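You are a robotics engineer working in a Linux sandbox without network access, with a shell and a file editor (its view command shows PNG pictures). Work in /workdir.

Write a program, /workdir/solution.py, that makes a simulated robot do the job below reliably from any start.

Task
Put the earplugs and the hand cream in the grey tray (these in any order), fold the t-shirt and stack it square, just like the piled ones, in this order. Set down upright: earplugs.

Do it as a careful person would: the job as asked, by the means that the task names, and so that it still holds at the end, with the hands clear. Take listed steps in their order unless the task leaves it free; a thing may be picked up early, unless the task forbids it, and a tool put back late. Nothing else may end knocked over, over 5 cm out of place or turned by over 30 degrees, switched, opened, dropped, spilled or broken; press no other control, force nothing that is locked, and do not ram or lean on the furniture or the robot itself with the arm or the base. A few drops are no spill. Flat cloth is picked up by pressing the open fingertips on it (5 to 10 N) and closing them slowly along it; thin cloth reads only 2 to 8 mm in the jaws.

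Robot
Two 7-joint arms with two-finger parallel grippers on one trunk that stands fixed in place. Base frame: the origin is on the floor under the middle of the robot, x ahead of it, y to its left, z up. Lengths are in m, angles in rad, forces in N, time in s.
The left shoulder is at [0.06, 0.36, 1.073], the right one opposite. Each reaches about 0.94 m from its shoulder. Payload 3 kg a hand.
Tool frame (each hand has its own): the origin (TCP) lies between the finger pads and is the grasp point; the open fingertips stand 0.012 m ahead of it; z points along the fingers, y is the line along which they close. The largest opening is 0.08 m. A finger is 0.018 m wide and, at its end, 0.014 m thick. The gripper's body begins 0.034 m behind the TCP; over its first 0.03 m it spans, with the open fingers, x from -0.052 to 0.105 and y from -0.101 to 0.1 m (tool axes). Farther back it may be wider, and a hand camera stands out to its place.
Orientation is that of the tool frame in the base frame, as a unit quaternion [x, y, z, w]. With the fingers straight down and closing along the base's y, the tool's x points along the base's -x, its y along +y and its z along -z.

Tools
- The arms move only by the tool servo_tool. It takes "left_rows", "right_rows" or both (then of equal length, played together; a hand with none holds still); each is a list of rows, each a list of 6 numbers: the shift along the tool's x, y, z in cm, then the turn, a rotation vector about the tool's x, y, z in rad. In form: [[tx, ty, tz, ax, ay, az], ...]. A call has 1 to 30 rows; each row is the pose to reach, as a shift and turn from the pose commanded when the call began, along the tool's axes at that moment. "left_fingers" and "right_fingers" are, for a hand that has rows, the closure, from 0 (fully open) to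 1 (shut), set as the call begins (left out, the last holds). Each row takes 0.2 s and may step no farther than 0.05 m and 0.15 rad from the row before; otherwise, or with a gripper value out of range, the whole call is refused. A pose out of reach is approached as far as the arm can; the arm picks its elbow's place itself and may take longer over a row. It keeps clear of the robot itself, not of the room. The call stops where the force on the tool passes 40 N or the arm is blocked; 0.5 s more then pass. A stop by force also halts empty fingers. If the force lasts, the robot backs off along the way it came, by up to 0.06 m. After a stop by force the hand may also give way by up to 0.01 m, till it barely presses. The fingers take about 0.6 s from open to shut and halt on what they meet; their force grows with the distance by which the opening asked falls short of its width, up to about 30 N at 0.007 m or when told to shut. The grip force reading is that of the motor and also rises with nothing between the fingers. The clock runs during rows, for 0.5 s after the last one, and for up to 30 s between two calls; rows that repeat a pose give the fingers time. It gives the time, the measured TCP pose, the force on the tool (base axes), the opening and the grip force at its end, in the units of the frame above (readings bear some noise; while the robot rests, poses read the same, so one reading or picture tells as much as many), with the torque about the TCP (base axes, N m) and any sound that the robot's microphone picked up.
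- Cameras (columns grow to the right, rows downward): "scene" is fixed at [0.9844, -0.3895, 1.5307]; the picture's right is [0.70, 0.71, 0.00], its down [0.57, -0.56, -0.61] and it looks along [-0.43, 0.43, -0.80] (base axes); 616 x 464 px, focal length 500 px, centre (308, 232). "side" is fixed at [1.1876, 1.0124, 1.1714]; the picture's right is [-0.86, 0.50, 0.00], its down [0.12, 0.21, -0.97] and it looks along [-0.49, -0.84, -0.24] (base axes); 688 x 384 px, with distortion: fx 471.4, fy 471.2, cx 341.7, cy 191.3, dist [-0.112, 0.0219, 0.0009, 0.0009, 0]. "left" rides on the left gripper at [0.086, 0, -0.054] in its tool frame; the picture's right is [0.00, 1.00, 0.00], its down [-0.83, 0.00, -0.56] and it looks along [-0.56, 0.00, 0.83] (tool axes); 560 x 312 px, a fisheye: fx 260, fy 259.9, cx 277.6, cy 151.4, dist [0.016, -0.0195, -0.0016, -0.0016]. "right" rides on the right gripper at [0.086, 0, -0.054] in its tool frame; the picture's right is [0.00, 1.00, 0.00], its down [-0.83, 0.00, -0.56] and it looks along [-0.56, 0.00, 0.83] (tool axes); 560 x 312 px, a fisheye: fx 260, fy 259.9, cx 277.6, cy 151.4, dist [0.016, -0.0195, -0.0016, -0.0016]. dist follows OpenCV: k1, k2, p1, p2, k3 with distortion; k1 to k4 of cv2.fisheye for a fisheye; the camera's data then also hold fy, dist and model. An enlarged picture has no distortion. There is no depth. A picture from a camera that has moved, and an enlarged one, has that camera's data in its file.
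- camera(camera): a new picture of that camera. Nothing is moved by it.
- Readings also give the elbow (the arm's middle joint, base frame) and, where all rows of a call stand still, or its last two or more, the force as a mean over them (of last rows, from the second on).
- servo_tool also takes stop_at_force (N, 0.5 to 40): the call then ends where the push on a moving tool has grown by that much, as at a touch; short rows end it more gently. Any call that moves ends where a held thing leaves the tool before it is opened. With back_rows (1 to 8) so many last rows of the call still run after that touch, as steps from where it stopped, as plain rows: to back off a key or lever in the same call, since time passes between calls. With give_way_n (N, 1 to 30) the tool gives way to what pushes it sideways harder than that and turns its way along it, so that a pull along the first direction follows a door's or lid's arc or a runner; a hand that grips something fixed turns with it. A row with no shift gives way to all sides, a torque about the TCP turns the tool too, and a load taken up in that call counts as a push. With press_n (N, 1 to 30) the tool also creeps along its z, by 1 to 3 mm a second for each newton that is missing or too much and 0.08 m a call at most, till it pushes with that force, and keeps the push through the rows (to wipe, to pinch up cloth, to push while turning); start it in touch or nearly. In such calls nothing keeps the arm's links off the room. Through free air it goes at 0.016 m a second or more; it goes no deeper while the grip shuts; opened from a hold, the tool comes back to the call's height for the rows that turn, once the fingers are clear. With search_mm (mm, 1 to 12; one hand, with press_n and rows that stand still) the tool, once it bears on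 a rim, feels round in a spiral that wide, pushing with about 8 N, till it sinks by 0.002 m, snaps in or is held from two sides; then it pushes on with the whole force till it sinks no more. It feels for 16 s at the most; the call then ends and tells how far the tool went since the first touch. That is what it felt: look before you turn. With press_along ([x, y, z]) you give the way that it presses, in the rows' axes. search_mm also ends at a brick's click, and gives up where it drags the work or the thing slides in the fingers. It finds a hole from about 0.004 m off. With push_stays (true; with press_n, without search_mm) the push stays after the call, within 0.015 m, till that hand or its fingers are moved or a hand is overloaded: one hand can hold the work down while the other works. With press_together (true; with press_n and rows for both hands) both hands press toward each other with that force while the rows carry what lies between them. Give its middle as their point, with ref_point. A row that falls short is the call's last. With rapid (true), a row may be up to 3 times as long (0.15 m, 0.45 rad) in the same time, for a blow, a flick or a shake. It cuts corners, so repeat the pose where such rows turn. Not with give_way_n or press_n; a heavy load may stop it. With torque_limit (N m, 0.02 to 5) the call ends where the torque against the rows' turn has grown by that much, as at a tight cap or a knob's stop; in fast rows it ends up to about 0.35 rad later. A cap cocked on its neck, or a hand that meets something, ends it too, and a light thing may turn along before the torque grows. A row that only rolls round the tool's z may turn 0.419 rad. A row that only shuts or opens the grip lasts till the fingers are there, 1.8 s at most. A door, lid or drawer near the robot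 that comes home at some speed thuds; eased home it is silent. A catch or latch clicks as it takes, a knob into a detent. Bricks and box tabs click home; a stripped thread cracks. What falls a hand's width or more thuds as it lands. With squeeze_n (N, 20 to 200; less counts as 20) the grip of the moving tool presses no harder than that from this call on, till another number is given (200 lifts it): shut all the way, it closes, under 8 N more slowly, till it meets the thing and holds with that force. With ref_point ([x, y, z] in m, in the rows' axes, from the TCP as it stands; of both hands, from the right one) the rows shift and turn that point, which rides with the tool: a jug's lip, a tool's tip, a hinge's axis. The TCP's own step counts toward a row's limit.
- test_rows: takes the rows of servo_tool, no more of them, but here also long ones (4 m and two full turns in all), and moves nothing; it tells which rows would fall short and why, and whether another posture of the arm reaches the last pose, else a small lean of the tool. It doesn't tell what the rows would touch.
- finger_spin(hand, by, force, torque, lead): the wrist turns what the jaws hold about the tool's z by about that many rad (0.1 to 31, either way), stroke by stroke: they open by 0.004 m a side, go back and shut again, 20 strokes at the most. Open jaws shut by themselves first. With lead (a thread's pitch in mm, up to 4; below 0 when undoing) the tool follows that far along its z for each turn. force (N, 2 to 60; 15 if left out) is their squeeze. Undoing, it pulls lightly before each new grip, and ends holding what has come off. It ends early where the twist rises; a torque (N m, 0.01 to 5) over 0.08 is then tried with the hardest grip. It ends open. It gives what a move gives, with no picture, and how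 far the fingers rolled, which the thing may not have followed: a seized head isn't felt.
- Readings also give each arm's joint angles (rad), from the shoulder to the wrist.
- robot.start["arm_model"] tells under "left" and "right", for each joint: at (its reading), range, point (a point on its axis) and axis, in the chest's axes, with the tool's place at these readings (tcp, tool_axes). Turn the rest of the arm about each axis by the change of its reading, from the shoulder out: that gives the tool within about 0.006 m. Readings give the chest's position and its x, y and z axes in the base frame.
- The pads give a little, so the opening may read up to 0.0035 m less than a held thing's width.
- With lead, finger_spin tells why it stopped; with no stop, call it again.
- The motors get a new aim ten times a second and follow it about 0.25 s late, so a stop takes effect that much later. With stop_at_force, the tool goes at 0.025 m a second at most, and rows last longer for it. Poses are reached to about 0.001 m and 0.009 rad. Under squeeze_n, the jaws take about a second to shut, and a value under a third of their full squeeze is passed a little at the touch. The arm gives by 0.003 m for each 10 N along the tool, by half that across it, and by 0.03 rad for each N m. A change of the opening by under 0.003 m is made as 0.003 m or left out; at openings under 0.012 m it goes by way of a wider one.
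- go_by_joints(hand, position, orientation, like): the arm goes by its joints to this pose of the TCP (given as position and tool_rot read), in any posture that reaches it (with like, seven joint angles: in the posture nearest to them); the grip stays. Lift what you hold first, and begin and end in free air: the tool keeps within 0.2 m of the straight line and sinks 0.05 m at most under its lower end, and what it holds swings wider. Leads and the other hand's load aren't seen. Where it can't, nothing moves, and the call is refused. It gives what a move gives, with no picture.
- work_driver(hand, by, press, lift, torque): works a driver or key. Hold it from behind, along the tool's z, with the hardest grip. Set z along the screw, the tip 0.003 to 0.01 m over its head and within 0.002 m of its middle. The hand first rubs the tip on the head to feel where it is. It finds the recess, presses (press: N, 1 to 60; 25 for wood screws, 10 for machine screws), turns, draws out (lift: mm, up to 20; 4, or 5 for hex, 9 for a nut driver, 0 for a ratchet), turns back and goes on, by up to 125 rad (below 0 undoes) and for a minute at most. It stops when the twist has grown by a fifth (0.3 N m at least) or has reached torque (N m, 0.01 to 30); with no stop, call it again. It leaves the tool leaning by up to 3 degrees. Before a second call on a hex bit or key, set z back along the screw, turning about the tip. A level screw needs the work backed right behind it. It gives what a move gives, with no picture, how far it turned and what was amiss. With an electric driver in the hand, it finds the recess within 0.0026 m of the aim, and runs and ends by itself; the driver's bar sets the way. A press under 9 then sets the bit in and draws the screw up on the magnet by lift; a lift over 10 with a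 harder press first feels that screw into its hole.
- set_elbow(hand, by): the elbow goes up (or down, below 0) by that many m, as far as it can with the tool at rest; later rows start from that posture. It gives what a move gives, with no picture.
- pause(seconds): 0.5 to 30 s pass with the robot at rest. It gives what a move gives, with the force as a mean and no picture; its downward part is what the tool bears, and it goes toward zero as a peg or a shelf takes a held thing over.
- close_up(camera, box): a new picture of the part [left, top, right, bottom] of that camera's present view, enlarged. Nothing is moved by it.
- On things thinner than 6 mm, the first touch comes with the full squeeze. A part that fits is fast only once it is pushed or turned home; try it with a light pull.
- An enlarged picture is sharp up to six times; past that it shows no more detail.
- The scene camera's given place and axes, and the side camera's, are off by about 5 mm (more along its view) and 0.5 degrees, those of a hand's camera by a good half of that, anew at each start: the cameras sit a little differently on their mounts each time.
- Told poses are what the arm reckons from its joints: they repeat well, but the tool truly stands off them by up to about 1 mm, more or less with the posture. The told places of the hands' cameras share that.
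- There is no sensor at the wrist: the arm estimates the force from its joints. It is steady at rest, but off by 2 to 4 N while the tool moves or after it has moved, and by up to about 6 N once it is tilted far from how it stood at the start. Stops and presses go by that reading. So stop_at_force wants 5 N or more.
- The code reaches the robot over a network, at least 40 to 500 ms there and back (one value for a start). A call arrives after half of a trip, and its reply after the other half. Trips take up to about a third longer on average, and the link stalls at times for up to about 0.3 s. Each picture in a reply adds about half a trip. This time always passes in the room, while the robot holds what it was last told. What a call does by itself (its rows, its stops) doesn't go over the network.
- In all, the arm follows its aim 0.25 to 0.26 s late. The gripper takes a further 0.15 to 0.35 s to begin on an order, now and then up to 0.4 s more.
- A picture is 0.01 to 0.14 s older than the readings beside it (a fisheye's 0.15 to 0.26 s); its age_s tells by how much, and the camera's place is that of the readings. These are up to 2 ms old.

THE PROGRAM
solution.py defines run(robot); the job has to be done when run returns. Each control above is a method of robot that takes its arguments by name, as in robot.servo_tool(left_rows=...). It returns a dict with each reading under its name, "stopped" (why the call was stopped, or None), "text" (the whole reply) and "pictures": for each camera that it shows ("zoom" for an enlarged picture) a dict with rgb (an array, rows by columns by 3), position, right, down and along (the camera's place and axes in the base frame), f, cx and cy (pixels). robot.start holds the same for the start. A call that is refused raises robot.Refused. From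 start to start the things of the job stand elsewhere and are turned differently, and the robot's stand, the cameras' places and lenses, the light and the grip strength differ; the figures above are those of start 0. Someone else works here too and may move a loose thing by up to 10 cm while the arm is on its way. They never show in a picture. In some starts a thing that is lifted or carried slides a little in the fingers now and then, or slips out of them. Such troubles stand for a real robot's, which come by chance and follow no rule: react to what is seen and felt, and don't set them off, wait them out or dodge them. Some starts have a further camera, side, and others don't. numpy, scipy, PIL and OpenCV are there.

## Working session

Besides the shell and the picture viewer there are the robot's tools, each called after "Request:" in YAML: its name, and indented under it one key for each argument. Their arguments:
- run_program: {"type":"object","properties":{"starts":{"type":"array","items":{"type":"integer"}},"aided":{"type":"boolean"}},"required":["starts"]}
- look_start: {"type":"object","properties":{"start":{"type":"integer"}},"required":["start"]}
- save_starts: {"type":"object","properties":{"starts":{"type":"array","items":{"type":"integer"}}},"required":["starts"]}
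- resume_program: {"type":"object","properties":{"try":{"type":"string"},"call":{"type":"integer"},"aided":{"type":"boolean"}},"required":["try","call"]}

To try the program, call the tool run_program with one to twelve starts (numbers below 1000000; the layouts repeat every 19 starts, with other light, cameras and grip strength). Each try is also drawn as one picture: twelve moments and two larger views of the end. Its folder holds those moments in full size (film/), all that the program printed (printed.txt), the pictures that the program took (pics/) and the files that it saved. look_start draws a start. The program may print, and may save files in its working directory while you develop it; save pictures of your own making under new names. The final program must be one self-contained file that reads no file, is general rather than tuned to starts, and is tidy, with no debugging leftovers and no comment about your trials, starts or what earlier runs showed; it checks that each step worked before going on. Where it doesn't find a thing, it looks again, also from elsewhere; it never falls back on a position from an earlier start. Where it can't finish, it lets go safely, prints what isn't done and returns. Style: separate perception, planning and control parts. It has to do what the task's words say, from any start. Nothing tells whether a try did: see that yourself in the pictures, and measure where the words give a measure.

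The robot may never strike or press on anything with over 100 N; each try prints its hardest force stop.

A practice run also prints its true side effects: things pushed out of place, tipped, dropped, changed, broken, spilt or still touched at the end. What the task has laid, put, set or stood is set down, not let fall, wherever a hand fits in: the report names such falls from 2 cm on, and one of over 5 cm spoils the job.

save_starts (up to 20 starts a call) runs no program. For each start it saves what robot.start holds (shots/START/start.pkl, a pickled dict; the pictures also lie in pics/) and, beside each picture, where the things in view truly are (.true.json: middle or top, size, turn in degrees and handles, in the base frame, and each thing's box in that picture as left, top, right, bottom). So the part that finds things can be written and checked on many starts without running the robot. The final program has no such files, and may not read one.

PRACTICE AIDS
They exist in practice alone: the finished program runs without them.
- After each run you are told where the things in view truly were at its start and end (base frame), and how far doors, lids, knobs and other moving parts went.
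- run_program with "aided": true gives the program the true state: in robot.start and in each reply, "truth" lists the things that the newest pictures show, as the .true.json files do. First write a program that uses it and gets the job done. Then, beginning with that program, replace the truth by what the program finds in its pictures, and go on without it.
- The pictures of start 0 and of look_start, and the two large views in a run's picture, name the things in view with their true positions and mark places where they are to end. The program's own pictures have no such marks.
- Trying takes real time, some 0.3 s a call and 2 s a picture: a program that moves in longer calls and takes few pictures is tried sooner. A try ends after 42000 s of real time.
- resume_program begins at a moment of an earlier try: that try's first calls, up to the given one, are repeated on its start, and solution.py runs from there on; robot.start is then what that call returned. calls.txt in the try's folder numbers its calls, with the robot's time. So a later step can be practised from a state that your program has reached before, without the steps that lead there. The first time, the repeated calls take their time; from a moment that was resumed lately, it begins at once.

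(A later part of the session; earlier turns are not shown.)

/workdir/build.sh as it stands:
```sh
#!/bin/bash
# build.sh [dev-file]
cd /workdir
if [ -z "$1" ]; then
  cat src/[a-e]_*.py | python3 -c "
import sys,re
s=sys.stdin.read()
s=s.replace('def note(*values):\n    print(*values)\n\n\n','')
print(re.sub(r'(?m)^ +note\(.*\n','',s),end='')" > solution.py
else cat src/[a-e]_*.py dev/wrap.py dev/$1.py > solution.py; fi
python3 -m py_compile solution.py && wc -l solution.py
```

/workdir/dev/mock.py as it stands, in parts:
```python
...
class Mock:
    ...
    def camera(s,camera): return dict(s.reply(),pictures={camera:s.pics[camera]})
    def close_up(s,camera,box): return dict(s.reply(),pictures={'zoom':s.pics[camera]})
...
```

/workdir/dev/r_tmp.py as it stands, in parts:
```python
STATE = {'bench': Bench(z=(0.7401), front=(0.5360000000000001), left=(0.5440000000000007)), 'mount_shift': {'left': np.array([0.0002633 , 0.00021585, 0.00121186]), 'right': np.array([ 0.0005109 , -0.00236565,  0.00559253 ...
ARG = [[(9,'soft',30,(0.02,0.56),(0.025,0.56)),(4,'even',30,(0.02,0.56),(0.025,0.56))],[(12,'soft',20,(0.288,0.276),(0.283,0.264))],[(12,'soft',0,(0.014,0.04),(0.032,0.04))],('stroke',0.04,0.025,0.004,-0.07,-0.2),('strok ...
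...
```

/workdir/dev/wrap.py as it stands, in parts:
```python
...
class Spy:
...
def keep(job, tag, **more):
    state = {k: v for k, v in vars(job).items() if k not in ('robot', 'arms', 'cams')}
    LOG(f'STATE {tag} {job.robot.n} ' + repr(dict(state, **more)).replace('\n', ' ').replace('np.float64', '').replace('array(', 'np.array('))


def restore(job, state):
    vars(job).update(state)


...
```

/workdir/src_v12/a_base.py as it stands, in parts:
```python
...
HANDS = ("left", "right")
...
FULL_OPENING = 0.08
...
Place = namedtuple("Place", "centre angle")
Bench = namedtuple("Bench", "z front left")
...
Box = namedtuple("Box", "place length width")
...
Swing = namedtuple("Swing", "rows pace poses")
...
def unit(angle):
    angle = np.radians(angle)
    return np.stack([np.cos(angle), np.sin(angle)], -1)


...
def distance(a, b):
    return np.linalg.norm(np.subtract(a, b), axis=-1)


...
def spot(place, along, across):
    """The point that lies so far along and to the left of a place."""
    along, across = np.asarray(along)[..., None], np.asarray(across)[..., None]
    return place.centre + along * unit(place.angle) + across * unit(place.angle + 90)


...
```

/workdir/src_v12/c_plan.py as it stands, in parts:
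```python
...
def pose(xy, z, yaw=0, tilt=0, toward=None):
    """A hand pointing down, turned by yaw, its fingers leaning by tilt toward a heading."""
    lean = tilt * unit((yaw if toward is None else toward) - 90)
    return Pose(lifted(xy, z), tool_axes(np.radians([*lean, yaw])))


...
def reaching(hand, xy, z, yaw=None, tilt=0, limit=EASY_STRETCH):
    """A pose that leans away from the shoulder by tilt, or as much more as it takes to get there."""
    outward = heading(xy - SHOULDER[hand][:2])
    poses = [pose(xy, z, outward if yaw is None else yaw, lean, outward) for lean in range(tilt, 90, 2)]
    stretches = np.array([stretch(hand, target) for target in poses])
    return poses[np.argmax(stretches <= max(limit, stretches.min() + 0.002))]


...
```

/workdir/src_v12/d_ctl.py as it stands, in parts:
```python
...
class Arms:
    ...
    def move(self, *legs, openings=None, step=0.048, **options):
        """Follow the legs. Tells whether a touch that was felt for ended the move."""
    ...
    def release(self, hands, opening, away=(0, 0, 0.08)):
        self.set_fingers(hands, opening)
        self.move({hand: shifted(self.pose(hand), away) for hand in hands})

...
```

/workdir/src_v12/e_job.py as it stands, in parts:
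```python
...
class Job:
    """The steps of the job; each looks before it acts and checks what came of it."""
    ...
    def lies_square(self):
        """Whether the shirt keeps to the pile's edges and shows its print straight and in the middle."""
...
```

```bash
cd /workdir; ls -d runs/* | awk -F'[/_]' '{a[$2]=a[$2]" "substr($3,6)} END{for(k in a) print k":"a[k]}' | sort | tail -45; for s in 227 230 236 238 240 243; do echo == $s; grep -E 'STATE (take_crease|fold_onto)' runs/082_start$s/log.txt | cut -c1-900; done
```

```text
046: 72 73 74 75 76 77 78 79 80 81 82 83
047: 60 74 75 81
048: 84 85 86 87 88 89 90 91 92 93 94 95
049: 140 141 142 143 144 145 146 148 96 97 98 99
050: 100 101 102 103 104 105 106 108 109 110 111 114
051: 102 106 114 117 120 121 122 124 126 129 132 146
052: 150 151 152 153 154 155 156 157 158 159 160 161
053: 153
054: 153
055: 153
056: 153
057: 162 163 164 165 166 167 168 169
058: 165
059: 165
060: 168
061: 168
062: 168
063: 168
064: 168
065: 168
066: 168
067: 168
068: 168
069: 170 171 172 173 174 175 176 177 178 179 180 184
070: 181 182 183 185 186 187 188 189 190 191 192 197
071: 200 201 202 203 204 205 206 207 208 209 210 211
072: 209
073: 209
074: 201
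075: 207
076: 204
077: 201
078: 207
079: 209
080: 212 213 214 215 216 217 218 219 220 221 222 223
081: 224 225 226 227 228 229 230 231 232 233 234 235
082: 224 227 230 236 237 238 239 240 241 242 243 244
083: 227
084: 227
085: 227
086: 227
087: 227
088: 255 256 257 258 259 260 261 262 263 264 265 266
089: 258
090: 258
== 227
STATE take_crease 161 {'bench': Bench(z=(0.7408), front=(0.5380000000000001), left=(0.4980000000000007)), 'mount_shift': {'left': np.array([-0.00160619, -0.00110159,  0.00068723]), 'right': np.array([ 0.00022389, -0.00076283, -0.00405561])}, 'pile': Box(place=Place(centre=np.array([ 0.6360123 , -0.43262028]), angle=(-65.52200348913728)), length=(0.32999783197316707), width=(0.26848752055118713)), 'pile_home': Place(centre=np.array([ 0.73842058, -0.70371749]), angle=(-0.7232632733481743)), 'tray': Place(centre=np.array([0.75870352, 0.43341986]), angle=(-0.05635726212116765)), 'tray_home': Place(centre=np.array([0.76212951, 0.18049016]), angle=(-8.765151341319353)), 'pile_height': (0.035799999999999915), 'OUT': (np.array([0.62407341, 0.17240516]), np.array([0.8512982 , 0.17312917]), np.array([0., 0.]))}
STATE fold_onto_pile 168 {'bench': Bench(z=(0.7408), front=(0.5380000000000001), left=(0.4980000000000007)), 'mount_shift': {'left': np.array([-0.00160619, -0.00110159,  0.00068723]), 'right': np.array([ 0.00022389, -0.00076283, -0.00405561])}, 'pile': Box(place=Place(centre=np.array([ 0.6360123 , -0.43262028]), angle=(-65.52200348913728)), length=(0.32999783197316707), width=(0.26848752055118713)), 'pile_home': Place(centre=np.array([ 0.73842058, -0.70371749]), angle=(-0.7232632733481743)), 'tray': Place(centre=np.array([0.75870352, 0.43341986]), angle=(-0.05635726212116765)), 'tray_home': Place(centre=np.array([0.76212951, 0.18049016]), angle=(-8.765151341319353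)), 'pile_height': (0.057799999999999914)}
== 230
STATE take_crease 138 {'bench': Bench(z=(0.7404999999999999), front=(0.5380000000000001), left=(0.5480000000000007)), 'mount_shift': {'left': np.array([ 0.00399612, -0.00276723,  0.00162524]), 'right': np.array([-2.08588047e-04, -2.22224926e-05, -2.80919727e-03])}, 'pile': Box(place=Place(centre=np.array([ 0.62654831, -0.42995851]), angle=(-65.62388892693491)), length=(0.3301150827365527), width=(0.2693559864416386)), 'pile_home': Place(centre=np.array([ 0.76705213, -0.66430363]), angle=(6.6402477905950885)), 'tray': Place(centre=np.array([0.71844834, 0.46728815]), angle=(-0.7317923347626589)), 'tray_home': Place(centre=np.array([0.72010821, 0.23087194]), angle=(-5.765713528460935)), 'pile_height': (0.03619999999999998), 'OUT': (np.array([0.62402508, 0.17355492]), np.array([0.86312884, 0.17719928]), np.array([0., 0.]))}
STATE fold_onto_pile 145 {'bench': Bench(z=(0.7404999999999999), front=(0.5380000000000001), left=(0.5480000000000007)), 'mount_shift': {'left': np.array([ 0.00399612, -0.00276723,  0.00162524]), 'right': np.array([-2.08588047e-04, -2.22224926e-05, -2.80919727e-03])}, 'pile': Box(place=Place(centre=np.array([ 0.62654831, -0.42995851]), angle=(-65.62388892693491)), length=(0.3301150827365527), width=(0.2693559864416386)), 'pile_home': Place(centre=np.array([ 0.76705213, -0.66430363]), angle=(6.6402477905950885)), 'tray': Place(centre=np.array([0.71844834, 0.46728815]), angle=(-0.7317923347626589)), 'tray_home': Place(centre=np.array([0.72010821, 0.23087194]), angle=(-5.765713528460935)), 'pile_height': (0.05819999999999998)}
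== 236
STATE take_crease 145 {'bench': Bench(z=(0.7396), front=(0.5380000000000001), left=(0.5440000000000007)), 'mount_shift': {'left': np.array([-0.00301419,  0.00155421,  0.00309418]), 'right': np.array([ 0.00023791, -0.00135375, -0.00297449])}, 'pile': Box(place=Place(centre=np.array([ 0.63183266, -0.4314778 ]), angle=(-64.28191368286542)), length=(0.33055985668753934), width=(0.2699796925068492)), 'pile_home': Place(centre=np.array([ 0.79424573, -0.68733677]), angle=(2.143469882680652)), 'tray': Place(centre=np.array([0.75620636, 0.4643702 ]), angle=(-0.2752717908958857)), 'tray_home': Place(centre=np.array([0.75697858, 0.24358093]), angle=(-6.741451195675339)), 'pile_height': (0.03779999999999992), 'OUT': (np.array([0.62405439, 0.1685642 ]), np.array([0.85126065, 0.1703799 ]), np.array([0., 0.]))}
STATE fold_onto_pile 152 {'bench': Bench(z=(0.7396), front=(0.5380000000000001), left=(0.5440000000000007)), 'mount_shift': {'left': np.array([-0.00301419,  0.00155421,  0.00309418]), 'right': np.array([ 0.00023791, -0.00135375, -0.00297449])}, 'pile': Box(place=Place(centre=np.array([ 0.63183266, -0.4314778 ]), angle=(-64.28191368286542)), length=(0.33055985668753934), width=(0.2699796925068492)), 'pile_home': Place(centre=np.array([ 0.79424573, -0.68733677]), angle=(2.143469882680652)), 'tray': Place(centre=np.array([0.75620636, 0.4643702 ]), angle=(-0.2752717908958857)), 'tray_home': Place(centre=np.array([0.75697858, 0.24358093]), angle=(-6.741451195675339)), 'pile_height': (0.059799999999999916)}
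== 238
STATE take_crease 154 {'bench': Bench(z=(0.7403), front=(0.5380000000000001), left=(0.4960000000000007)), 'mount_shift': {'left': np.array([-0.00373652, -0.00037331, -0.00458516]), 'right': np.array([ 0.00026406, -0.00094127, -0.00163285])}, 'pile': Box(place=Place(centre=np.array([ 0.63571872, -0.431101  ]), angle=(-64.42844034510658)), length=(0.3281027127806943), width=(0.26804978666549406)), 'pile_home': Place(centre=np.array([ 0.77877403, -0.71103992]), angle=(-8.099326037387328)), 'tray': Place(centre=np.array([0.75181548, 0.43333935]), angle=(-0.2726166568989896)), 'tray_home': Place(centre=np.array([0.74934389, 0.18279707]), angle=(-5.701135287071153)), 'pile_height': (0.03609999999999999), 'OUT': (np.array([0.62398841, 0.18599338]), np.array([0.86697178, 0.19376944]), np.array([0., 0.]))}
STATE fold_onto_pile 161 {'bench': Bench(z=(0.7403), front=(0.5380000000000001), left=(0.4960000000000007)), 'mount_shift': {'left': np.array([-0.00373652, -0.00037331, -0.00458516]), 'right': np.array([ 0.00026406, -0.00094127, -0.00163285])}, 'pile': Box(place=Place(centre=np.array([ 0.63571872, -0.431101  ]), angle=(-64.42844034510658)), length=(0.3281027127806943), width=(0.26804978666549406)), 'pile_home': Place(centre=np.array([ 0.77877403, -0.71103992]), angle=(-8.099326037387328)), 'tray': Place(centre=np.array([0.75181548, 0.43333935]), angle=(-0.2726166568989896)), 'tray_home': Place(centre=np.array([0.74934389, 0.18279707]), angle=(-5.701135287071153)), 'pile_height': (0.05809999999999999)}
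== 240
STATE take_crease 144 {'bench': Bench(z=(0.74), front=(0.5400000000000001), left=(0.5460000000000007)), 'mount_shift': {'left': np.array([0.0011022 , 0.00160099, 0.00105973]), 'right': np.array([ 0.00128294,  0.00092166, -0.00563046])}, 'pile': Box(place=Place(centre=np.array([ 0.6420384 , -0.43675467]), angle=(-62.608185658423515)), length=(0.32783473407482233), width=(0.26813850438833997)), 'pile_home': Place(centre=np.array([ 0.82123871, -0.64535724]), angle=(0.8789249215248901)), 'tray': Place(centre=np.array([0.65828016, 0.46703884]), angle=(0.06740395933468335)), 'tray_home': Place(centre=np.array([0.6551219 , 0.22592288]), angle=(11.930660105584863)), 'pile_height': (0.03619999999999998), 'OUT': (np.array([0.62610539, 0.17860082]), np.array([0.86338912, 0.17765596]), np.array([0., 0.]))}
STATE fold_onto_pile 151 {'bench': Bench(z=(0.74), front=(0.5400000000000001), left=(0.5460000000000007)), 'mount_shift': {'left': np.array([0.0011022 , 0.00160099, 0.00105973]), 'right': np.array([ 0.00128294,  0.00092166, -0.00563046])}, 'pile': Box(place=Place(centre=np.array([ 0.6420384 , -0.43675467]), angle=(-62.608185658423515)), length=(0.32783473407482233), width=(0.26813850438833997)), 'pile_home': Place(centre=np.array([ 0.82123871, -0.64535724]), angle=(0.8789249215248901)), 'tray': Place(centre=np.array([0.65828016, 0.46703884]), angle=(0.06740395933468335)), 'tray_home': Place(centre=np.array([0.6551219 , 0.22592288]), angle=(11.930660105584863)), 'pile_height': (0.05819999999999998)}
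== 243
STATE take_crease 153 {'bench': Bench(z=(0.7404), front=(0.5420000000000001), left=(0.5940000000000007)), 'mount_shift': {'left': np.array([-0.00108177,  0.00178901,  0.00375534]), 'right': np.array([-0.0004157 , -0.00151979, -0.00408693])}, 'pile': Box(place=Place(centre=np.array([ 0.63322174, -0.4306762 ]), angle=(-62.35762405583096)), length=(0.3325344075627065), width=(0.2695881885138407)), 'pile_home': Place(centre=np.array([ 0.76332572, -0.60462532]), angle=(6.722907531493666)), 'tray': Place(centre=np.array([0.75999862, 0.46483927]), angle=(0.02568758285796946)), 'tray_home': Place(centre=np.array([0.79206359, 0.31317512]), angle=(11.184655864760543)), 'pile_height': (0.03729999999999997), 'OUT': (np.array([0.62802419, 0.17679831]), np.array([0.86911896, 0.18047771]), np.array([0.   , 0.013]))}
STATE fold_onto_pile 160 {'bench': Bench(z=(0.7404), front=(0.5420000000000001), left=(0.5940000000000007)), 'mount_shift': {'left': np.array([-0.00108177,  0.00178901,  0.00375534]), 'right': np.array([-0.0004157 , -0.00151979, -0.00408693])}, 'pile': Box(place=Place(centre=np.array([ 0.63322174, -0.4306762 ]), angle=(-62.35762405583096)), length=(0.3325344075627065), width=(0.2695881885138407)), 'pile_home': Place(centre=np.array([ 0.76332572, -0.60462532]), angle=(6.722907531493666)), 'tray': Place(centre=np.array([0.75999862, 0.46483927]), angle=(0.02568758285796946)), 'tray_home': Place(centre=np.array([0.79206359, 0.31317512]), angle=(11.184655864760543)), 'pile_height': (0.05929999999999997)}
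```

```bash
cd /workdir; cat dev/r_lay.py; echo ------; cat dev/r_flap.py; echo -----; cat dev/r_var.py; echo ----; cat dev/zz.py; ls runs/088_start258/pics | head -8; ls runs/082_start230/pics | head -8; for r in 053_start153 054_start153 055_start153 056_start153 058_start165 059_start165 060_start168 061_start168 062_start168 063_start168 064_start168 072_start209 073_start209 074_start201 075_start207 076_start204; do echo $r $(ls runs/$r/pics | wc -l) $(tail -3 runs/$r/solution.py | tr '\n' ' ' | cut -c1-200); done
```

```text
CAMS = {'168': {'scene': ([1.2646, -0.1788, 1.3802], [0.3002, 0.9539, 0.0], [0.5833, -0.1836, -0.7912], [-0.7547, 0.2375, -0.6115], 574.5, 308, 232, 616, 464),
        'side': ([0.0823, 0.6244, 1.2068], [-0.7069, -0.7073, 0.0], [-0.2679, 0.2677, -0.9255], [0.6546, -0.6543, -0.3787], 471.4, 341.7, 191.3, 688, 384)}}
def zoom(job, cam, point, half):
    d = job.robot.start['pictures'].get(cam) or job.robot.camera(camera=cam)['pictures'][cam]
    job.robot.start['pictures'][cam] = d
    q = (np.array(point) - d['position']) @ np.array([d['right'], d['down'], d['along']]).T
    H, W = d['rgb'].shape[:2]
    u, v, r = d['cx'] + d['f'] * q[0] / q[2], d['cy'] + d['f'] * q[1] / q[2], d['f'] * half / q[2]
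    r = min(r, W / 2 - 1, H / 1.5 - 1)
    u, v = np.clip(u, r, W - r), np.clip(v, 0.75 * r, H - 0.75 * r)
    job.robot.close_up(camera=cam, box=[int(u - r), int(v - 0.75 * r), int(u + r), int(v + 0.75 * r)])
def dev(robot):
    job = Job(Spy(robot)); restore(job, STATE); self = job
    robot.start.setdefault('pictures', {})
    keep(job, 'x')
    arms, z, pile = self.arms, self.bench.z, self.pile
    near, far = STATE['OUT']
    half_span = distance(near, far) / 2 + 0.003
    alongs = 0.021 - pile.length / 2 + np.array([0, 2 * half_span])
    def over_pile(tilt, *spots):
        return {hand: reaching(hand, spot(pile.place, along + (more[0] if more else 0), inward - pile.width / 2), z + self.pile_height + height,
                               pile.place.angle + yaw, tilt, 0.70)
                for hand, along, yaw, (inward, height, *more) in zip(HANDS, alongs, (0, 180), spots)}
    for item in ARG:
        if item[0] == 'stroke': continue
        if item[0] == 'pic':
            for cam in item[3:] or ('scene', 'side'): zoom(job, cam, (*pile.place.centre, z + item[1]), item[2])
        else:
            arms.move(*(Swing(rows, pace, over_pile(*rest)) for rows, pace, *rest in item))
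    arms.release(HANDS, 0.04, np.append(-0.02 * unit(pile.place.angle + 30), 0.08))
    self.pile_height += 0.022
    arms.move(Swing(9, "soft", {"left": pose((0.5, 0.2), z + 0.36), "right": pose((0.52, pile.place.centre[1]), z + 0.41)}),
              openings={hand: FULL_OPENING for hand in HANDS})
    zoom(job, 'scene', (*pile.place.centre, z + 0.05), 0.24)
    for _, across, opening, gap, a0, a1 in [i for i in ARG if i[0] == 'stroke']:
        place, top = self.pile.place, self.bench.z + self.pile_height
        first, last = (pose(spot(place, along, self.pile.width / 2 - across), top + FINGERTIP + gap, place.angle + 180) for along in (a0, a1))
        arms.move(*({"right": raised(first, g)} for g in (0.09, 0.04, 0.012, 0)), openings={"right": opening})
        arms.move({"right": last}, step=0.012)
        arms.rise(["right"], 0.09)
        job.lies_square()
        zoom(job, 'scene', (*pile.place.centre, z + 0.05), 0.24)
    if ARG[-1][0] == 'stroke': return
    job.pat_crease()
    job.lies_square()
------
BR = [(2, "even", -0.005, 0.10)]
PATHS = {
 'cur': BR + [(1, "even", 0, 0.03), (2, "even", 0, 0.022)],
 'back4': BR + [(1, "even", 0, 0.04), (2, "even", 0.04, 0.024), (1, "even", 0.04, 0.024), (3, "even", 0, 0.022)],
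 'back6': BR + [(1, "even", 0, 0.04), (3, "even", 0.06, 0.024), (1, "even", 0.06, 0.024), (3, "even", 0, 0.022)],
 'back8': BR + [(1, "even", 0, 0.05), (3, "even", 0.08, 0.03), (1, "even", 0.085, 0.022), (4, "even", 0, 0.022)],
 'slow8': [(5, "soft", 0.0, 0.08), (4, "even", 0.08, 0.03), (1, "even", 0.09, 0.022), (4, "even", 0, 0.022)],
}
def dev(robot):
    job = Job(Spy(robot)); restore(job, STATE); half_span, x = ARG
    for k, path in PATHS.items():
        job.swing(FOLDING_Y, half_span, (3, "soft", x + 0.085, 0.16, 0))
        job.swing(FOLDING_Y, half_span, *[(r, p, x + dx, h, 0) for r, p, dx, h in path])
        t = [t for t in job.robot.camera(camera='left')['truth'] if 'neck' in t]
        job.robot.camera(camera='right')
        if t: note('FLAP', k, round(x, 3), round(100 * (x - t[0]['neck'][0]), 1), t[0]['neck'][2], t[0]['top_z'], [c[0] for c in t[0]['corners']], [c[0] for c in t[0]['own_corners'][:2]])
        job.swing(FOLDING_Y, half_span, (4, "even", x + 0.1, 0.18, 0), (3, "soft", 0.85, 0.25, 20))
-----
def dev(robot):
    inner = Job.smooth_corner
    def run(job):
        job.lies_square(); scene(job)
        inner(job); scene(job)
    Job.smooth_corner = run
    hooks()
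    _final_run(Spy(robot))
----
import cv2,glob,sys,os,numpy as np
r,s=sys.argv[1:3]; fs=sorted(glob.glob(f'/workdir/runs/{r}_start{s}/pics/*zoom.png')); n=len(fs)
os.system(f'C={n} python3 /workdir/dev/pv.py {r} {s} lies_square,0.80 '+','.join(map(str,[99,*range(n-1)])))
a=cv2.imread('/workdir/v/o.png')
def crop(i): h,w=i.shape[:2]; return i[h//6:,:int(w*0.6)] if s=='168' else i
b=np.hstack([cv2.resize(crop(cv2.imread(f)),(a.shape[1]//n,350 if s=='168' else 273),interpolation=cv2.INTER_AREA) for f in fs])
cv2.imwrite('/workdir/v/o.png',np.vstack([a,b]))
000_left.json
000_left.png
000_right.json
000_right.png
000_scene.json
000_scene.png
000_side.json
000_side.png
000_left.json
000_left.png
000_right.json
000_right.png
000_scene.json
000_scene.png
000_side.json
000_side.png
053_start153 22 job.robot.camera(camera='right') if t: note('FLAP', k, round(x, 3), round(100 __pycache__ build.sh dev pics runs shots solution.py solution_v12.py src src_v1 src_v10 src_v11 src_v12 src_v2 src_v3 src_v4 src_v5 src_v6 src_v7 src_v8 src_v9 start0 v (x - t[0]['neck'][0]), 1), t[0]['neck'][2], t[0]['top_z'], [c[0] for c in t[0]['corners']], [c[0] for c
054_start153 10 arms.rise([hand], 0.08) arms.move({hand: reaching(hand, np.array([0.56, FOLDING_Y + (0.25 if hand == 'left' else -0.17)]), z + 0.36, 0)}) state(job)
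055_start153 8 arms.move({h: shifted(arms.pose(h), (0.155, 0, 0)) for h in HANDS}, step=0.02, press_n=6) arms.rise(HANDS, 0.08) state(job)
056_start153 14 state(job) job.hang_out(hem) state(job)
058_start165 8 state(job) hang(job, (-0.19,)) state(job)
059_start165 2 arms.move({h: raised(arms.pose(h), -0.017) for h in HANDS}) arms.release(HANDS, opening, (0, 0, 0.04)) job.see_shirt("collar", job.lane(), lambda outline, _: find_collar(outline))
060_start168 2 openings={hand: FULL_OPENING for hand in HANDS}) zoom(job, 'scene', (*pile.place.centre, z + 0.05), 0.24) job.lies_square()
061_start168 36 openings={hand: FULL_OPENING for hand in HANDS}) zoom(job, 'scene', (*pile.place.centre, z + 0.05), 0.24) job.lies_square()
062_start168 6 zoom(job, 'scene', (*pile.place.centre, z + 0.05), 0.24) job.pat_crease() job.lies_square()
063_start168 6 zoom(job, 'scene', (*pile.place.centre, z + 0.05), 0.24) job.pat_crease() job.lies_square()
064_start168 6 zoom(job, 'scene', (*pile.place.centre, z + 0.05), 0.24) job.pat_crease() job.lies_square()
072_start209 16 for across in (0.095, 0.02): smooth(job.arms, 'right', spot(place, -0.08, across), z, place.angle + 180) look()
073_start209 16 for along, across in ((-0.08, 0.10), (-0.10, 0.12)): smooth(job.arms, 'right', spot(place, along, across), z, place.angle + 180) look()
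074_start201 16 for along, across in ((-0.08, 0.10), (-0.10, 0.12)): smooth(job.arms, 'right', spot(place, along, across), z, place.angle + 180) look()
075_start207 16 for along, across in ((-0.08, 0.10), (-0.10, 0.12)): smooth(job.arms, 'right', spot(place, along, across), z, place.angle + 180) look()
076_start204 16 for along, across in ((-0.08, 0.10), (-0.10, 0.12)): smooth(job.arms, 'right', spot(place, along, across), z, place.angle + 180) look()
```

```bash
cd /workdir; cat > dev/r_lay2.py <<'E'
def zoom(job, cam, point, half):
    d = job.cams.get(cam) or job.robot.camera(camera=cam)['pictures'][cam]
    job.cams[cam] = d
    q = (np.array(point) - d['position']) @ np.array([d['right'], d['down'], d['along']]).T
    H, W = d['rgb'].shape[:2]
    u, v, r = d['cx'] + d['f'] * q[0] / q[2], d['cy'] + d['f'] * q[1] / q[2], d['f'] * half / q[2]
    r = min(r, W / 2 - 1, H / 1.5 - 1)
    u, v = np.clip(u, r, W - r), np.clip(v, 0.75 * r, H - 0.75 * r)
    job.robot.close_up(camera=cam, box=[int(u - r), int(v - 0.75 * r), int(u + r), int(v + 0.75 * r)])


def dev(robot):
    job = self = Job(Spy(robot)); job.cams = {}
    if STATE: restore(job, STATE)
    else:
        rep = job.robot.camera(camera='scene'); job.cams['scene'] = rep['pictures']['scene']
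        t = max((t for t in rep['truth'] if 'folded' in t['name']), key=lambda t: t['centre'][2])
        place = Place(np.array(t['centre'][:2]), t['yaw'] + 88.5)
        job.bench = Bench(0.7404, 0.54, 0.54); job.pile_height = 0.0362
        job.pile = Box(Place(spot(place, -0.017, -0.004), place.angle), 0.33, 0.269)
    keep(job, 'x')
    arms, z, pile = self.arms, self.bench.z, self.pile
    half_span = distance(arms.pose('left').point, arms.pose('right').point) / 2
    alongs = 0.025 - pile.length / 2 + np.array([0, 2 * half_span])
    def over_pile(tilt, *spots):
        return {hand: reaching(hand, spot(pile.place, along + (more + [0])[0], inward - pile.width / 2), z + self.pile_height + height,
                               pile.place.angle + yaw + (more + [0, 0])[1], tilt, 0.70)
                for hand, along, yaw, (inward, height, *more) in zip(HANDS, alongs, (0, 180), spots)}
    for item in ARG:
        if item[0] == 'pic':
            for cam in item[3:] or ('scene', 'side', 'left'):
                with suppress(robot.Refused):
                    job.robot.camera(camera=cam) if cam in HANDS else zoom(job, cam, (*pile.place.centre, z + item[1]), item[2])
        else:
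            arms.move(*(Swing(rows, pace, over_pile(*rest)) for rows, pace, *rest in item))
    arms.release(HANDS, 0.04, np.append(-0.02 * unit(pile.place.angle + 30), 0.08))
    self.pile_height += 0.022
    arms.move(Swing(9, "soft", {"left": pose((0.5, 0.2), z + 0.36), "right": pose((0.52, pile.place.centre[1]), z + 0.41)}),
              openings={hand: FULL_OPENING for hand in HANDS})
    job.lies_square()
    zoom(job, 'scene', (*pile.place.centre, z + 0.05), 0.24)
E
cat > dev/l2.sh <<'E'
#!/bin/bash
# l2.sh "ARG" [logfile with STATE]
cd /workdir
{ if [ -n "$2" ]; then echo "STATE = $(grep 'STATE take_crease' runs/$2/log.txt | cut -d' ' -f4-)"; else echo "STATE = None"; fi
cat <<X
UP = [(9, 'soft', 30, (0.02, 0.56), (0.025, 0.55)), (4, 'even', 30, (0.02, 0.56), (0.025, 0.55))]
L1 = [(12, 'soft', 20, (0.288, 0.28), (0.283, 0.254))]
L2 = [(12, 'soft', 0, (0.015, 0.04), (0.038, 0.04))]
X
echo "ARG = $1"; cat dev/r_lay2.py; } > dev/r_tmp.py; ./build.sh r_tmp
E
chmod +x dev/l2.sh
dev/l2.sh "[('pic',0.35,0.45,'left'), UP, ('pic',0.28,0.42), [(5,'soft',27,(0.11,0.467),(0.111,0.451))], ('pic',0.22,0.36), [(5,'soft',23,(0.2,0.373),(0.197,0.353))], ('pic',0.18,0.32), [(5,'soft',20,(0.288,0.28),(0.283,0.254))], ('pic',0.15,0.3), [(5,'soft',13,(0.197,0.2),(0.201,0.183))], ('pic',0.1,0.28), [(5,'soft',7,(0.106,0.12),(0.12,0.111))], ('pic',0.08,0.26), [(5,'soft',0,(0.015,0.04),(0.038,0.04))]]"
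```

```text
1543 solution.py
```

Request:
resume_program:
  try: "088_start258"
  call: 142
  aided: true

```text
start 258: the program ran to its end; ended at 301 s after 1 calls; force stops 0; side effects: tee pile was pushed out of place; work tee is still touched; picture: runs/091_start258/film.png
truly, at the start (base frame, m): earplugs middle [0.61, 0.093, 0.763], turned 175.0 degrees; grey tray top [0.767, 0.255, 0.744], turned -93.0 degrees; hand cream middle [0.782, 0.097, 0.755], turned -66.0 degrees; work t-shirt middle [0.79, -0.241, 0.757], its own corners (two of the hem, then the upper outer ends) [[0.758, -0.388, 0.742], [0.78, -0.382, 0.741], [0.596, -0.181, 0.741], [0.687, -0.274, 0.746]], the middle of its top edge [0.854, 0.012, 0.746], 32% lying open; grey tray middle [0.767, 0.255, 0.752], turned -93.0 degrees
truly, at the end (base frame, m): earplugs middle [0.803, 0.455, 0.767], turned 173.0 degrees; grey tray top [0.76, 0.467, 0.744], turned -90.0 degrees; hand cream middle [0.741, 0.465, 0.759], turned -66.0 degrees; work t-shirt middle [0.631, -0.143, 1.199], its own corners (two of the hem, then the upper outer ends) [[0.6, -0.296, 0.993], [0.592, -0.286, 1.273], [0.586, -0.16, 1.174], [0.644, -0.199, 0.91]], the middle of its top edge [0.594, -0.312, 1.261], 8% lying open
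ValueError: max() iterable argument is empty
```

```bash
cd /workdir; ls runs/091_start258/pics | grep png | tr '\n' ' '; cut -c1-200 runs/091_start258/log.txt | grep -v ' T ' | head -50
```

```text
177_scene.png [1] dev<<module><_run_code scene t=None w=65
Traceback (most recent call last):
  File "solution.py", line 1474, in run
    dev(robot)
    ~~~^^^^^^^
  File "solution.py", line 1519, in dev
    t = max((t for t in rep['truth'] if 'folded' in t['name']), key=lambda t: t['centre'][2])
ValueError: max() iterable argument is empty
```

```bash
cd /workdir; python3 - <<'E'
s=open('dev/r_lay2.py').read()
s=s.replace("""        rep = job.robot.camera(camera='scene'); job.cams['scene'] = rep['pictures']['scene']
        t = max((t for t in rep['truth'] if 'folded' in t['name']), key=lambda t: t['centre'][2])
        place = Place(np.array(t['centre'][:2]), t['yaw'] + 88.5)
""","""        place = Place(np.array([0.654, -0.442]), -64.5)
""")
open('dev/r_lay2.py','w').write(s)
E
dev/l2.sh "[('pic',0.35,0.45,'left'), UP, ('pic',0.28,0.42), [(5,'soft',27,(0.11,0.467),(0.111,0.451))], ('pic',0.22,0.36), [(5,'soft',23,(0.2,0.373),(0.197,0.353))], ('pic',0.18,0.32), [(5,'soft',20,(0.288,0.28),(0.283,0.254))], ('pic',0.15,0.3), [(5,'soft',13,(0.197,0.2),(0.201,0.183))], ('pic',0.1,0.28), [(5,'soft',7,(0.106,0.12),(0.12,0.111))], ('pic',0.08,0.26), [(5,'soft',0,(0.015,0.04),(0.038,0.04))]]"
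```

```text
1541 solution.py
```

Request:
resume_program:
  try: "088_start258"
  call: 142
  aided: true

```text
start 258: the program ran to its end; ended at 333 s after 34 calls; force stops 0; side effects: tee pile was pushed out of place; picture: runs/092_start258/film.png
truly, at the start (base frame, m): earplugs middle [0.61, 0.093, 0.763], turned 175.0 degrees; grey tray top [0.767, 0.255, 0.744], turned -93.0 degrees; hand cream middle [0.782, 0.097, 0.755], turned -66.0 degrees; work t-shirt middle [0.79, -0.241, 0.757], its own corners (two of the hem, then the upper outer ends) [[0.758, -0.388, 0.742], [0.78, -0.382, 0.741], [0.596, -0.181, 0.741], [0.687, -0.274, 0.746]], the middle of its top edge [0.854, 0.012, 0.746], 32% lying open; grey tray middle [0.767, 0.255, 0.752], turned -93.0 degrees
truly, at the end (base frame, m): earplugs middle [0.803, 0.455, 0.767], turned 173.0 degrees; grey tray top [0.76, 0.467, 0.744], turned -90.0 degrees; hand cream middle [0.741, 0.465, 0.759], turned -66.0 degrees; work t-shirt middle [0.644, -0.429, 0.796], its own corners (two of the hem, then the upper outer ends) [[0.701, -0.576, 0.781], [0.685, -0.571, 0.784], [0.703, -0.428, 0.797], [0.641, -0.476, 0.78]], the middle of its top edge [0.735, -0.573, 0.781], 25% lying open; folded work t-shirt middle [0.654, -0.442, 0.769], turned -153.0 degrees; folded work t-shirt middle [0.641, -0.447, 0.749], turned -155.0 degrees
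```

```bash
cd /workdir; ls runs/092_start258/pics | grep png | tr '\n' ' '; cut -c1-200 runs/092_start258/log.txt | grep -v ' T ' | grep -v 't=None' | head -50
cat > dev/mz.py <<'E'
import sys,glob,cv2,numpy as np,os
# mz.py RUN_start pattern [slice]
fs=sorted(glob.glob(f'/workdir/runs/{sys.argv[1]}/pics/*{sys.argv[2]}*.png'))
if len(sys.argv)>3: fs=eval('fs'+sys.argv[3])
C=int(os.environ.get('C',3)); W=int(os.environ.get('W',480))
ims=[cv2.imread(f) for f in fs]; h=W*ims[0].shape[0]//ims[0].shape[1]
ims=[(255*(cv2.resize(i,(W,h),interpolation=cv2.INTER_AREA)/255)**float(os.environ.get('G',0.75))).astype(np.uint8) for i in ims]
ims+=[0*ims[0]]*(-len(ims)%C)
cv2.imwrite('/workdir/v/'+os.environ.get('O','o')+'.png',np.vstack([np.hstack(ims[k:k+C]) for k in range(0,len(ims),C)]))
E
C=4 W=380 python3 dev/mz.py 092_start258 zoom '[::2]'; O=p C=3 W=480 python3 dev/mz.py 092_start258 left
```

```text
178_left.png 180_scene.png 181_zoom.png 182_side.png 183_zoom.png 184_left.png 186_zoom.png 187_zoom.png 188_left.png 190_zoom.png 191_zoom.png 192_left.png 194_zoom.png 195_zoom.png 196_left.png 198_zoom.png 199_zoom.png 200_left.png 203_zoom.png 204_zoom.png 205_left.png 211_right.png 212_zoom.png STATE x 0 {'bench': Bench(z=0.7404, front=0.54, left=0.54), 'mount_shift': {'left': np.array([0., 0., 0.]), 'right': np.array([0., 0., 0.])}, 'pile': Box(place=Place(centre=np.array([ 0.64307097, -0.4
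[2] dev<<module><_run_code 13 t=304.6 w=392 | l 0.481,-0.352,1.337 F2,-0,-3 o3.7 g22 q0.8,0.6,0.5,0.9,-0.4,0.8,0.1 | r 0.592,-0.573,1.328 F0,1,0 o6.5 g9 q-0.2,-0.2,-0.2,1.9,-0.1,1.0,-2.4
[8] dev<<module><_run_code 5 t=309.3 w=459 | l 0.561,-0.313,1.243 F1,-2,-1 o3.7 g22 q0.7,0.7,0.5,1.0,-0.4,0.9,-0.1 | r 0.668,-0.537,1.228 F1,2,-0 o6.5 g9 q-0.1,-0.0,-0.1,1.9,-0.0,0.8,-2.3
[12] dev<<module><_run_code 5 t=312.4 w=501 | l 0.642,-0.274,1.150 F0,-2,-1 o3.7 g22 q0.6,0.8,0.4,0.9,-0.4,0.8,-0.2 | r 0.747,-0.499,1.130 F-0,0,0 o6.5 g8 q-0.1,0.2,-0.1,1.7,0.0,0.8,-2.2
[16] dev<<module><_run_code 5 t=315.4 w=544 | l 0.722,-0.236,1.057 F-0,-0,-1 o3.7 g22 q0.5,1.0,0.4,0.9,-0.4,0.6,-0.2 | r 0.824,-0.462,1.030 F-0,0,1 o6.5 g8 q-0.1,0.6,-0.1,1.5,0.0,0.7,-2.2
[20] dev<<module><_run_code 5 t=319.1 w=594 | l 0.639,-0.274,0.977 F-1,-0,-1 o3.7 g22 q0.6,1.0,0.4,0.9,-0.4,0.9,-0.2 | r 0.751,-0.497,0.959 F-1,0,1 o6.3 g8 q-0.1,0.5,-0.1,1.8,0.0,0.7,-2.2
[24] dev<<module><_run_code 5 t=322.1 w=631 | l 0.558,-0.314,0.895 F0,-2,-0 o3.7 g22 q0.8,1.1,0.3,0.9,-0.4,0.9,-0.0 | r 0.676,-0.534,0.888 F1,0,1 o6.1 g8 q-0.2,0.5,-0.1,2.0,0.0,0.6,-2.3
[28] dev<<module><_run_code 5 t=325.2 w=678 | l 0.475,-0.354,0.818 F2,0,-0 o3.7 g22 q0.9,1.2,0.3,0.9,-0.4,0.9,0.1 | r 0.603,-0.568,0.817 F0,2,1 o6.1 g9 q-0.3,0.5,-0.1,2.1,0.1,0.5,-2.4
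[29] set_fingers<release<dev 1 t=327.3 w=711 | l 0.474,-0.354,0.817 F1,0,-2 o39.8 g0 q0.9,1.2,0.3,0.9,-0.4,0.9,0.1 | r 0.603,-0.568,0.817 F0,1,1 o40.1 g0 q-0.3,0.5,-0.1,2.1,0.1,0.5,-2.4
[30] release<dev<<module> 2 t=328.7 w=725 | l 0.458,-0.342,0.898 F-0,-1,-1 o39.8 g0 q0.8,1.0,0.4,1.1,-0.4,0.9,0.1 | r 0.587,-0.556,0.898 F-0,-0,0 o40.1 g0 q-0.3,0.3,-0.1,2.2,0.0,0.7,-2.4
[31] dev<<module><_run_code 9 t=331.4 w=727 | l 0.500,0.200,1.101 F-0,0,-0 o79.7 g0 q0.1,-0.3,0.2,2.3,0.1,1.1,0.3 | r 0.521,-0.428,1.150 F-0,0,-0 o80.1 g0 q-0.2,-0.3,0.0,2.2,0.0,1.3,-0.1
[32] search<lies_square<dev 1 t=332.4 w=728 | r 0.542,-0.428,1.160 F-1,-0,1 o80.1 g0 q-0.2,-0.2,0.0,2.1,0.0,1.3,-0.1
   # square 0.0196 (np.float64(-0.019356930365145627), np.float64(0.004961162721656931)) 3.451
```

View /workdir/v/o.png

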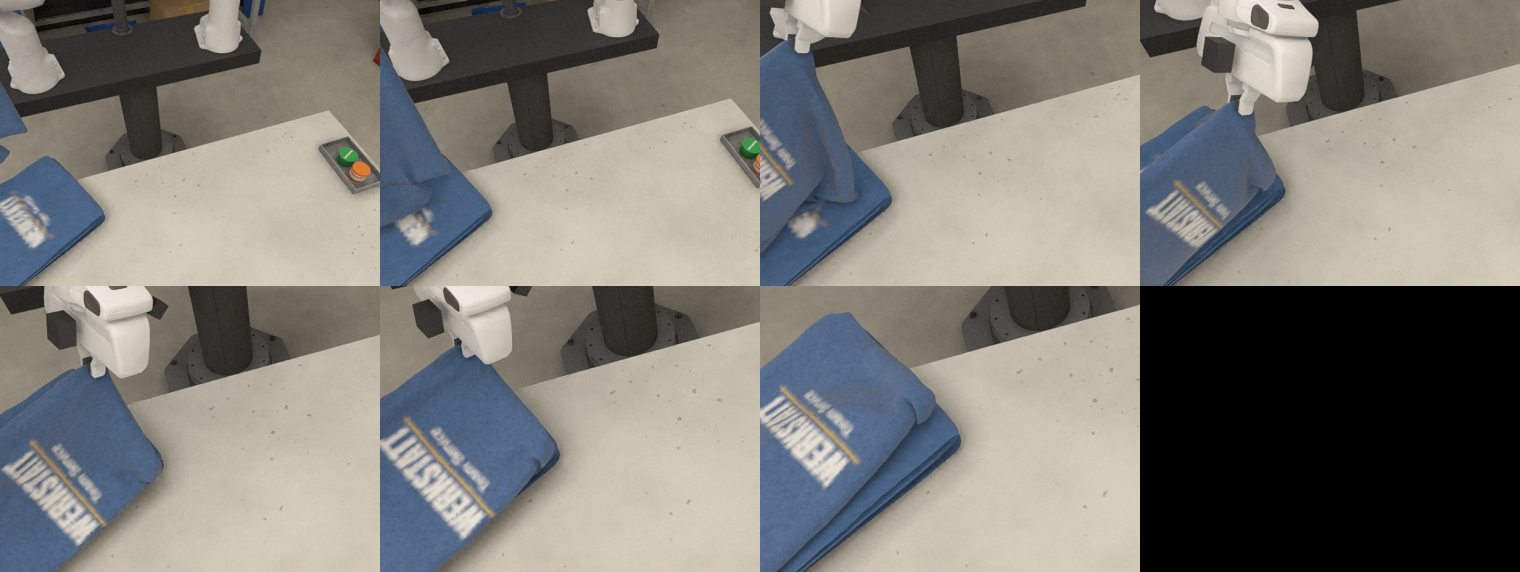

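View /workdir/v/p.png

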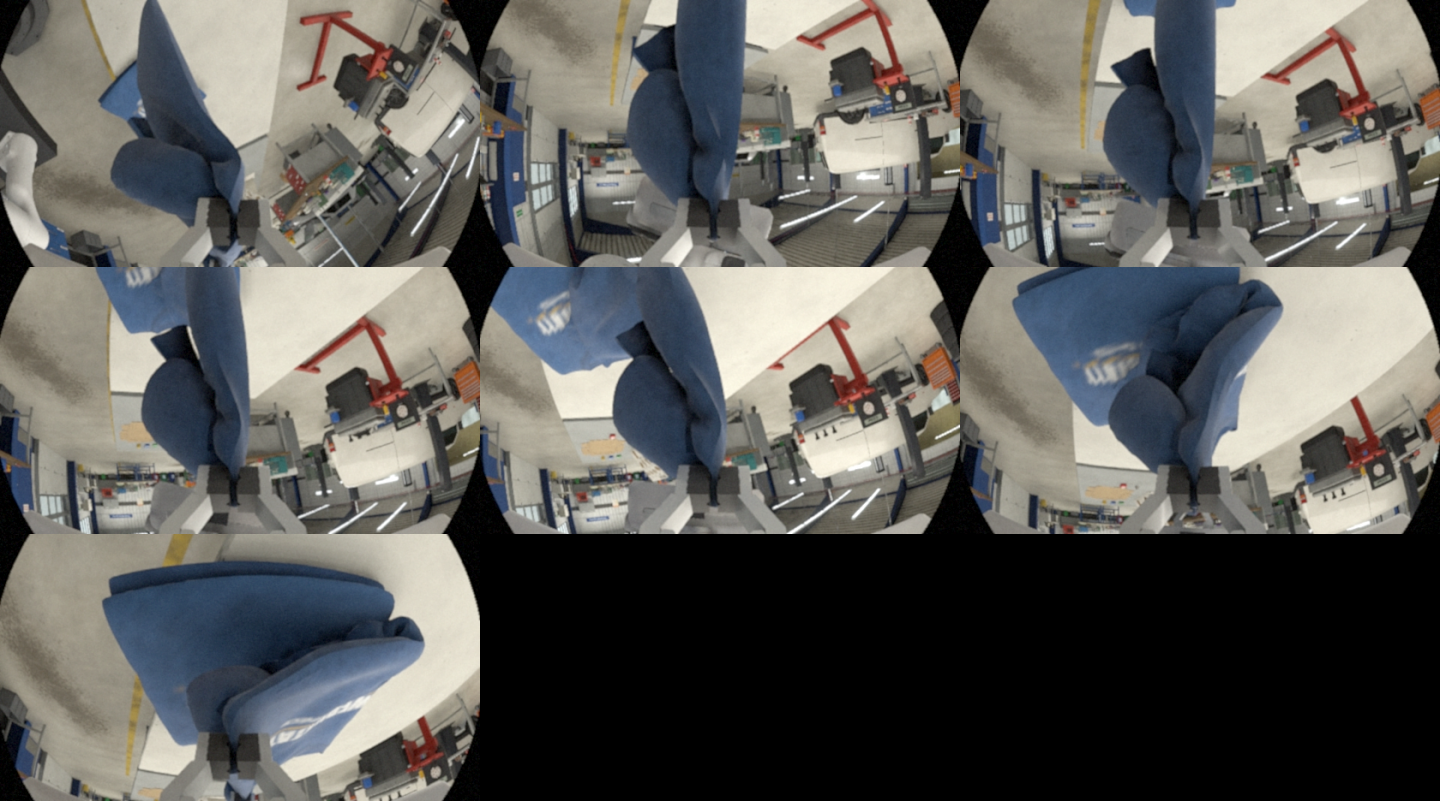

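```bash
cd /workdir; C=3 W=512 python3 dev/mz.py 092_start258 zoom '[1::2]'; O=p C=2 W=616 G=0.6 python3 dev/mz.py 092_start258 zoom '[2:9:2]'
```

```text
(no output)
```

View /workdir/v/o.png

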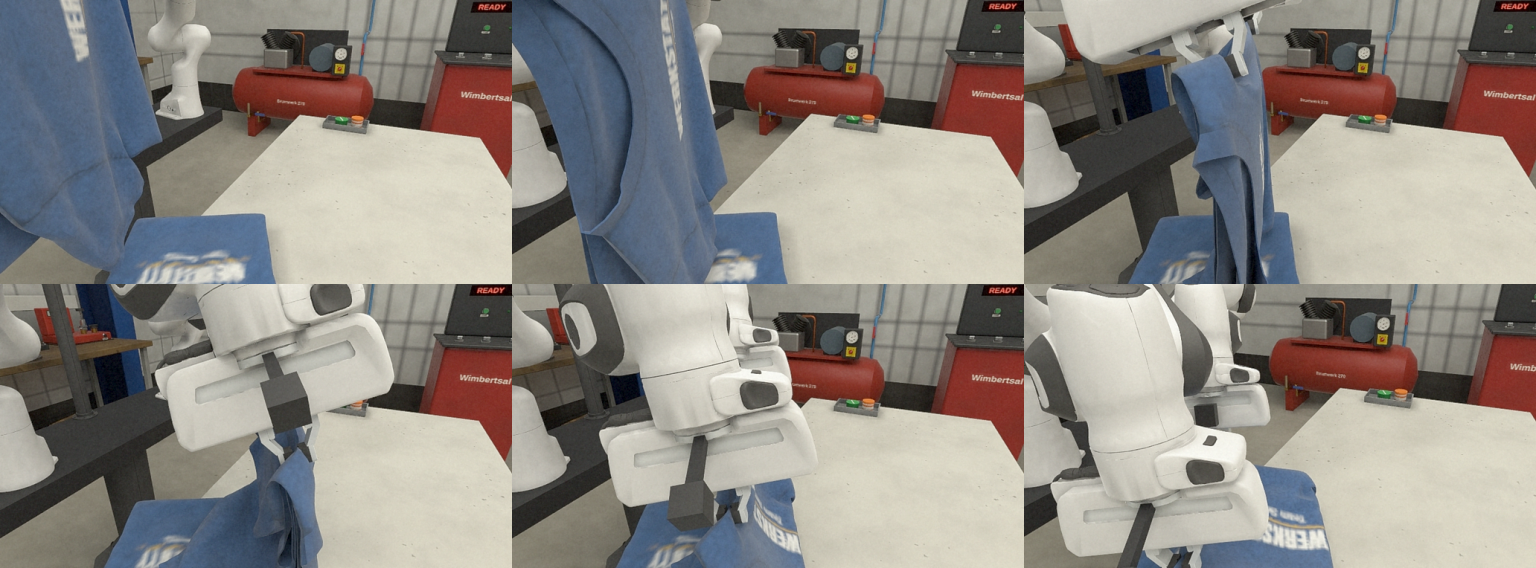

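View /workdir/v/p.png

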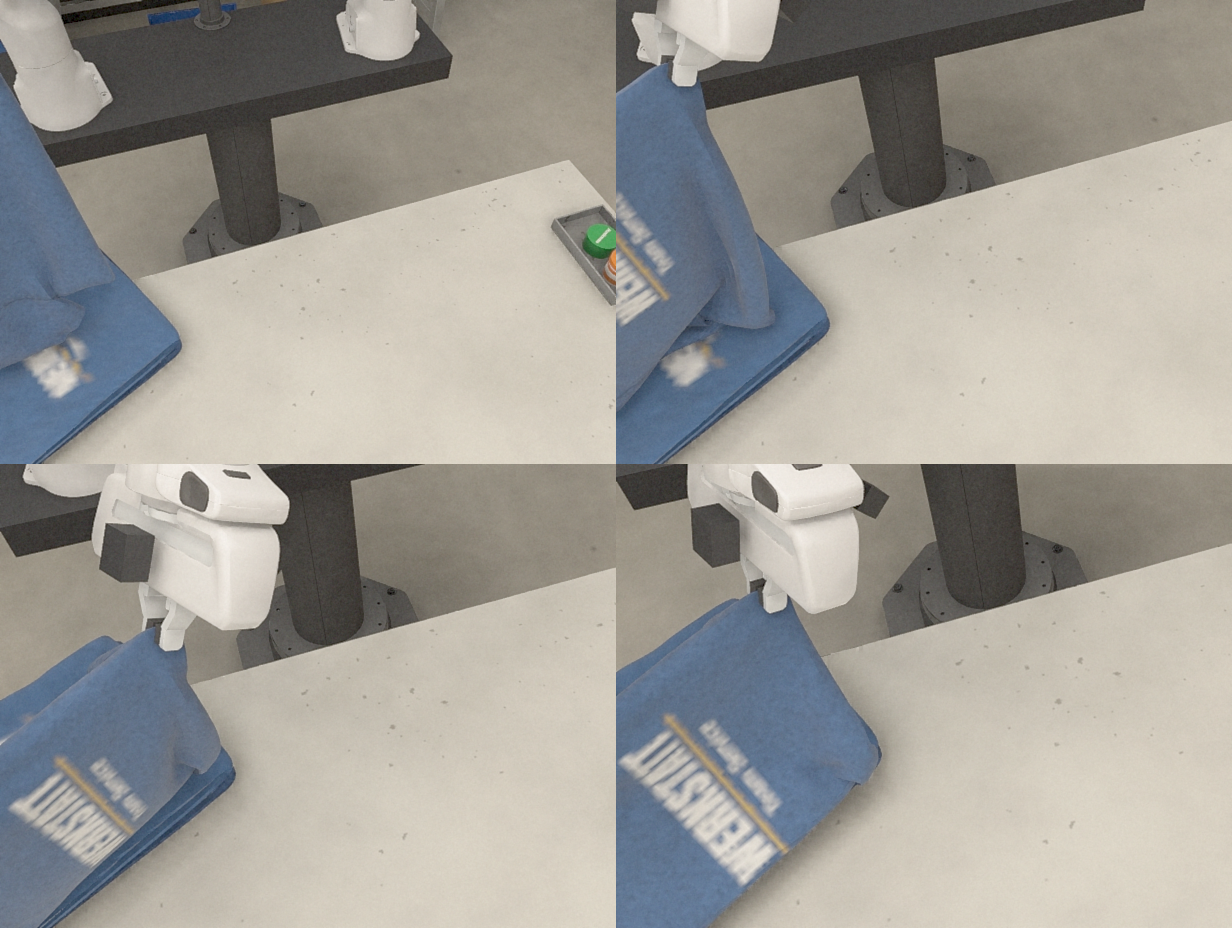

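```bash
cd /workdir; dev/l2.sh "[UP, [(7,'soft',26,(0.12,0.37),(0.13,0.375))], ('pic',0.08,0.26,'scene'), [(5,'soft',23,(0.22,0.335),(0.22,0.33))], ('pic',0.08,0.26,'scene'), [(5,'soft',20,(0.33,0.30),(0.315,0.28))], ('pic',0.08,0.26,'scene','left'), [(7,'soft',10,(0.17,0.17),(0.175,0.16))], ('pic',0.08,0.26,'scene','left'), [(7,'soft',0,(0.015,0.04),(0.038,0.04))]]"
```

```text
1541 solution.py
```

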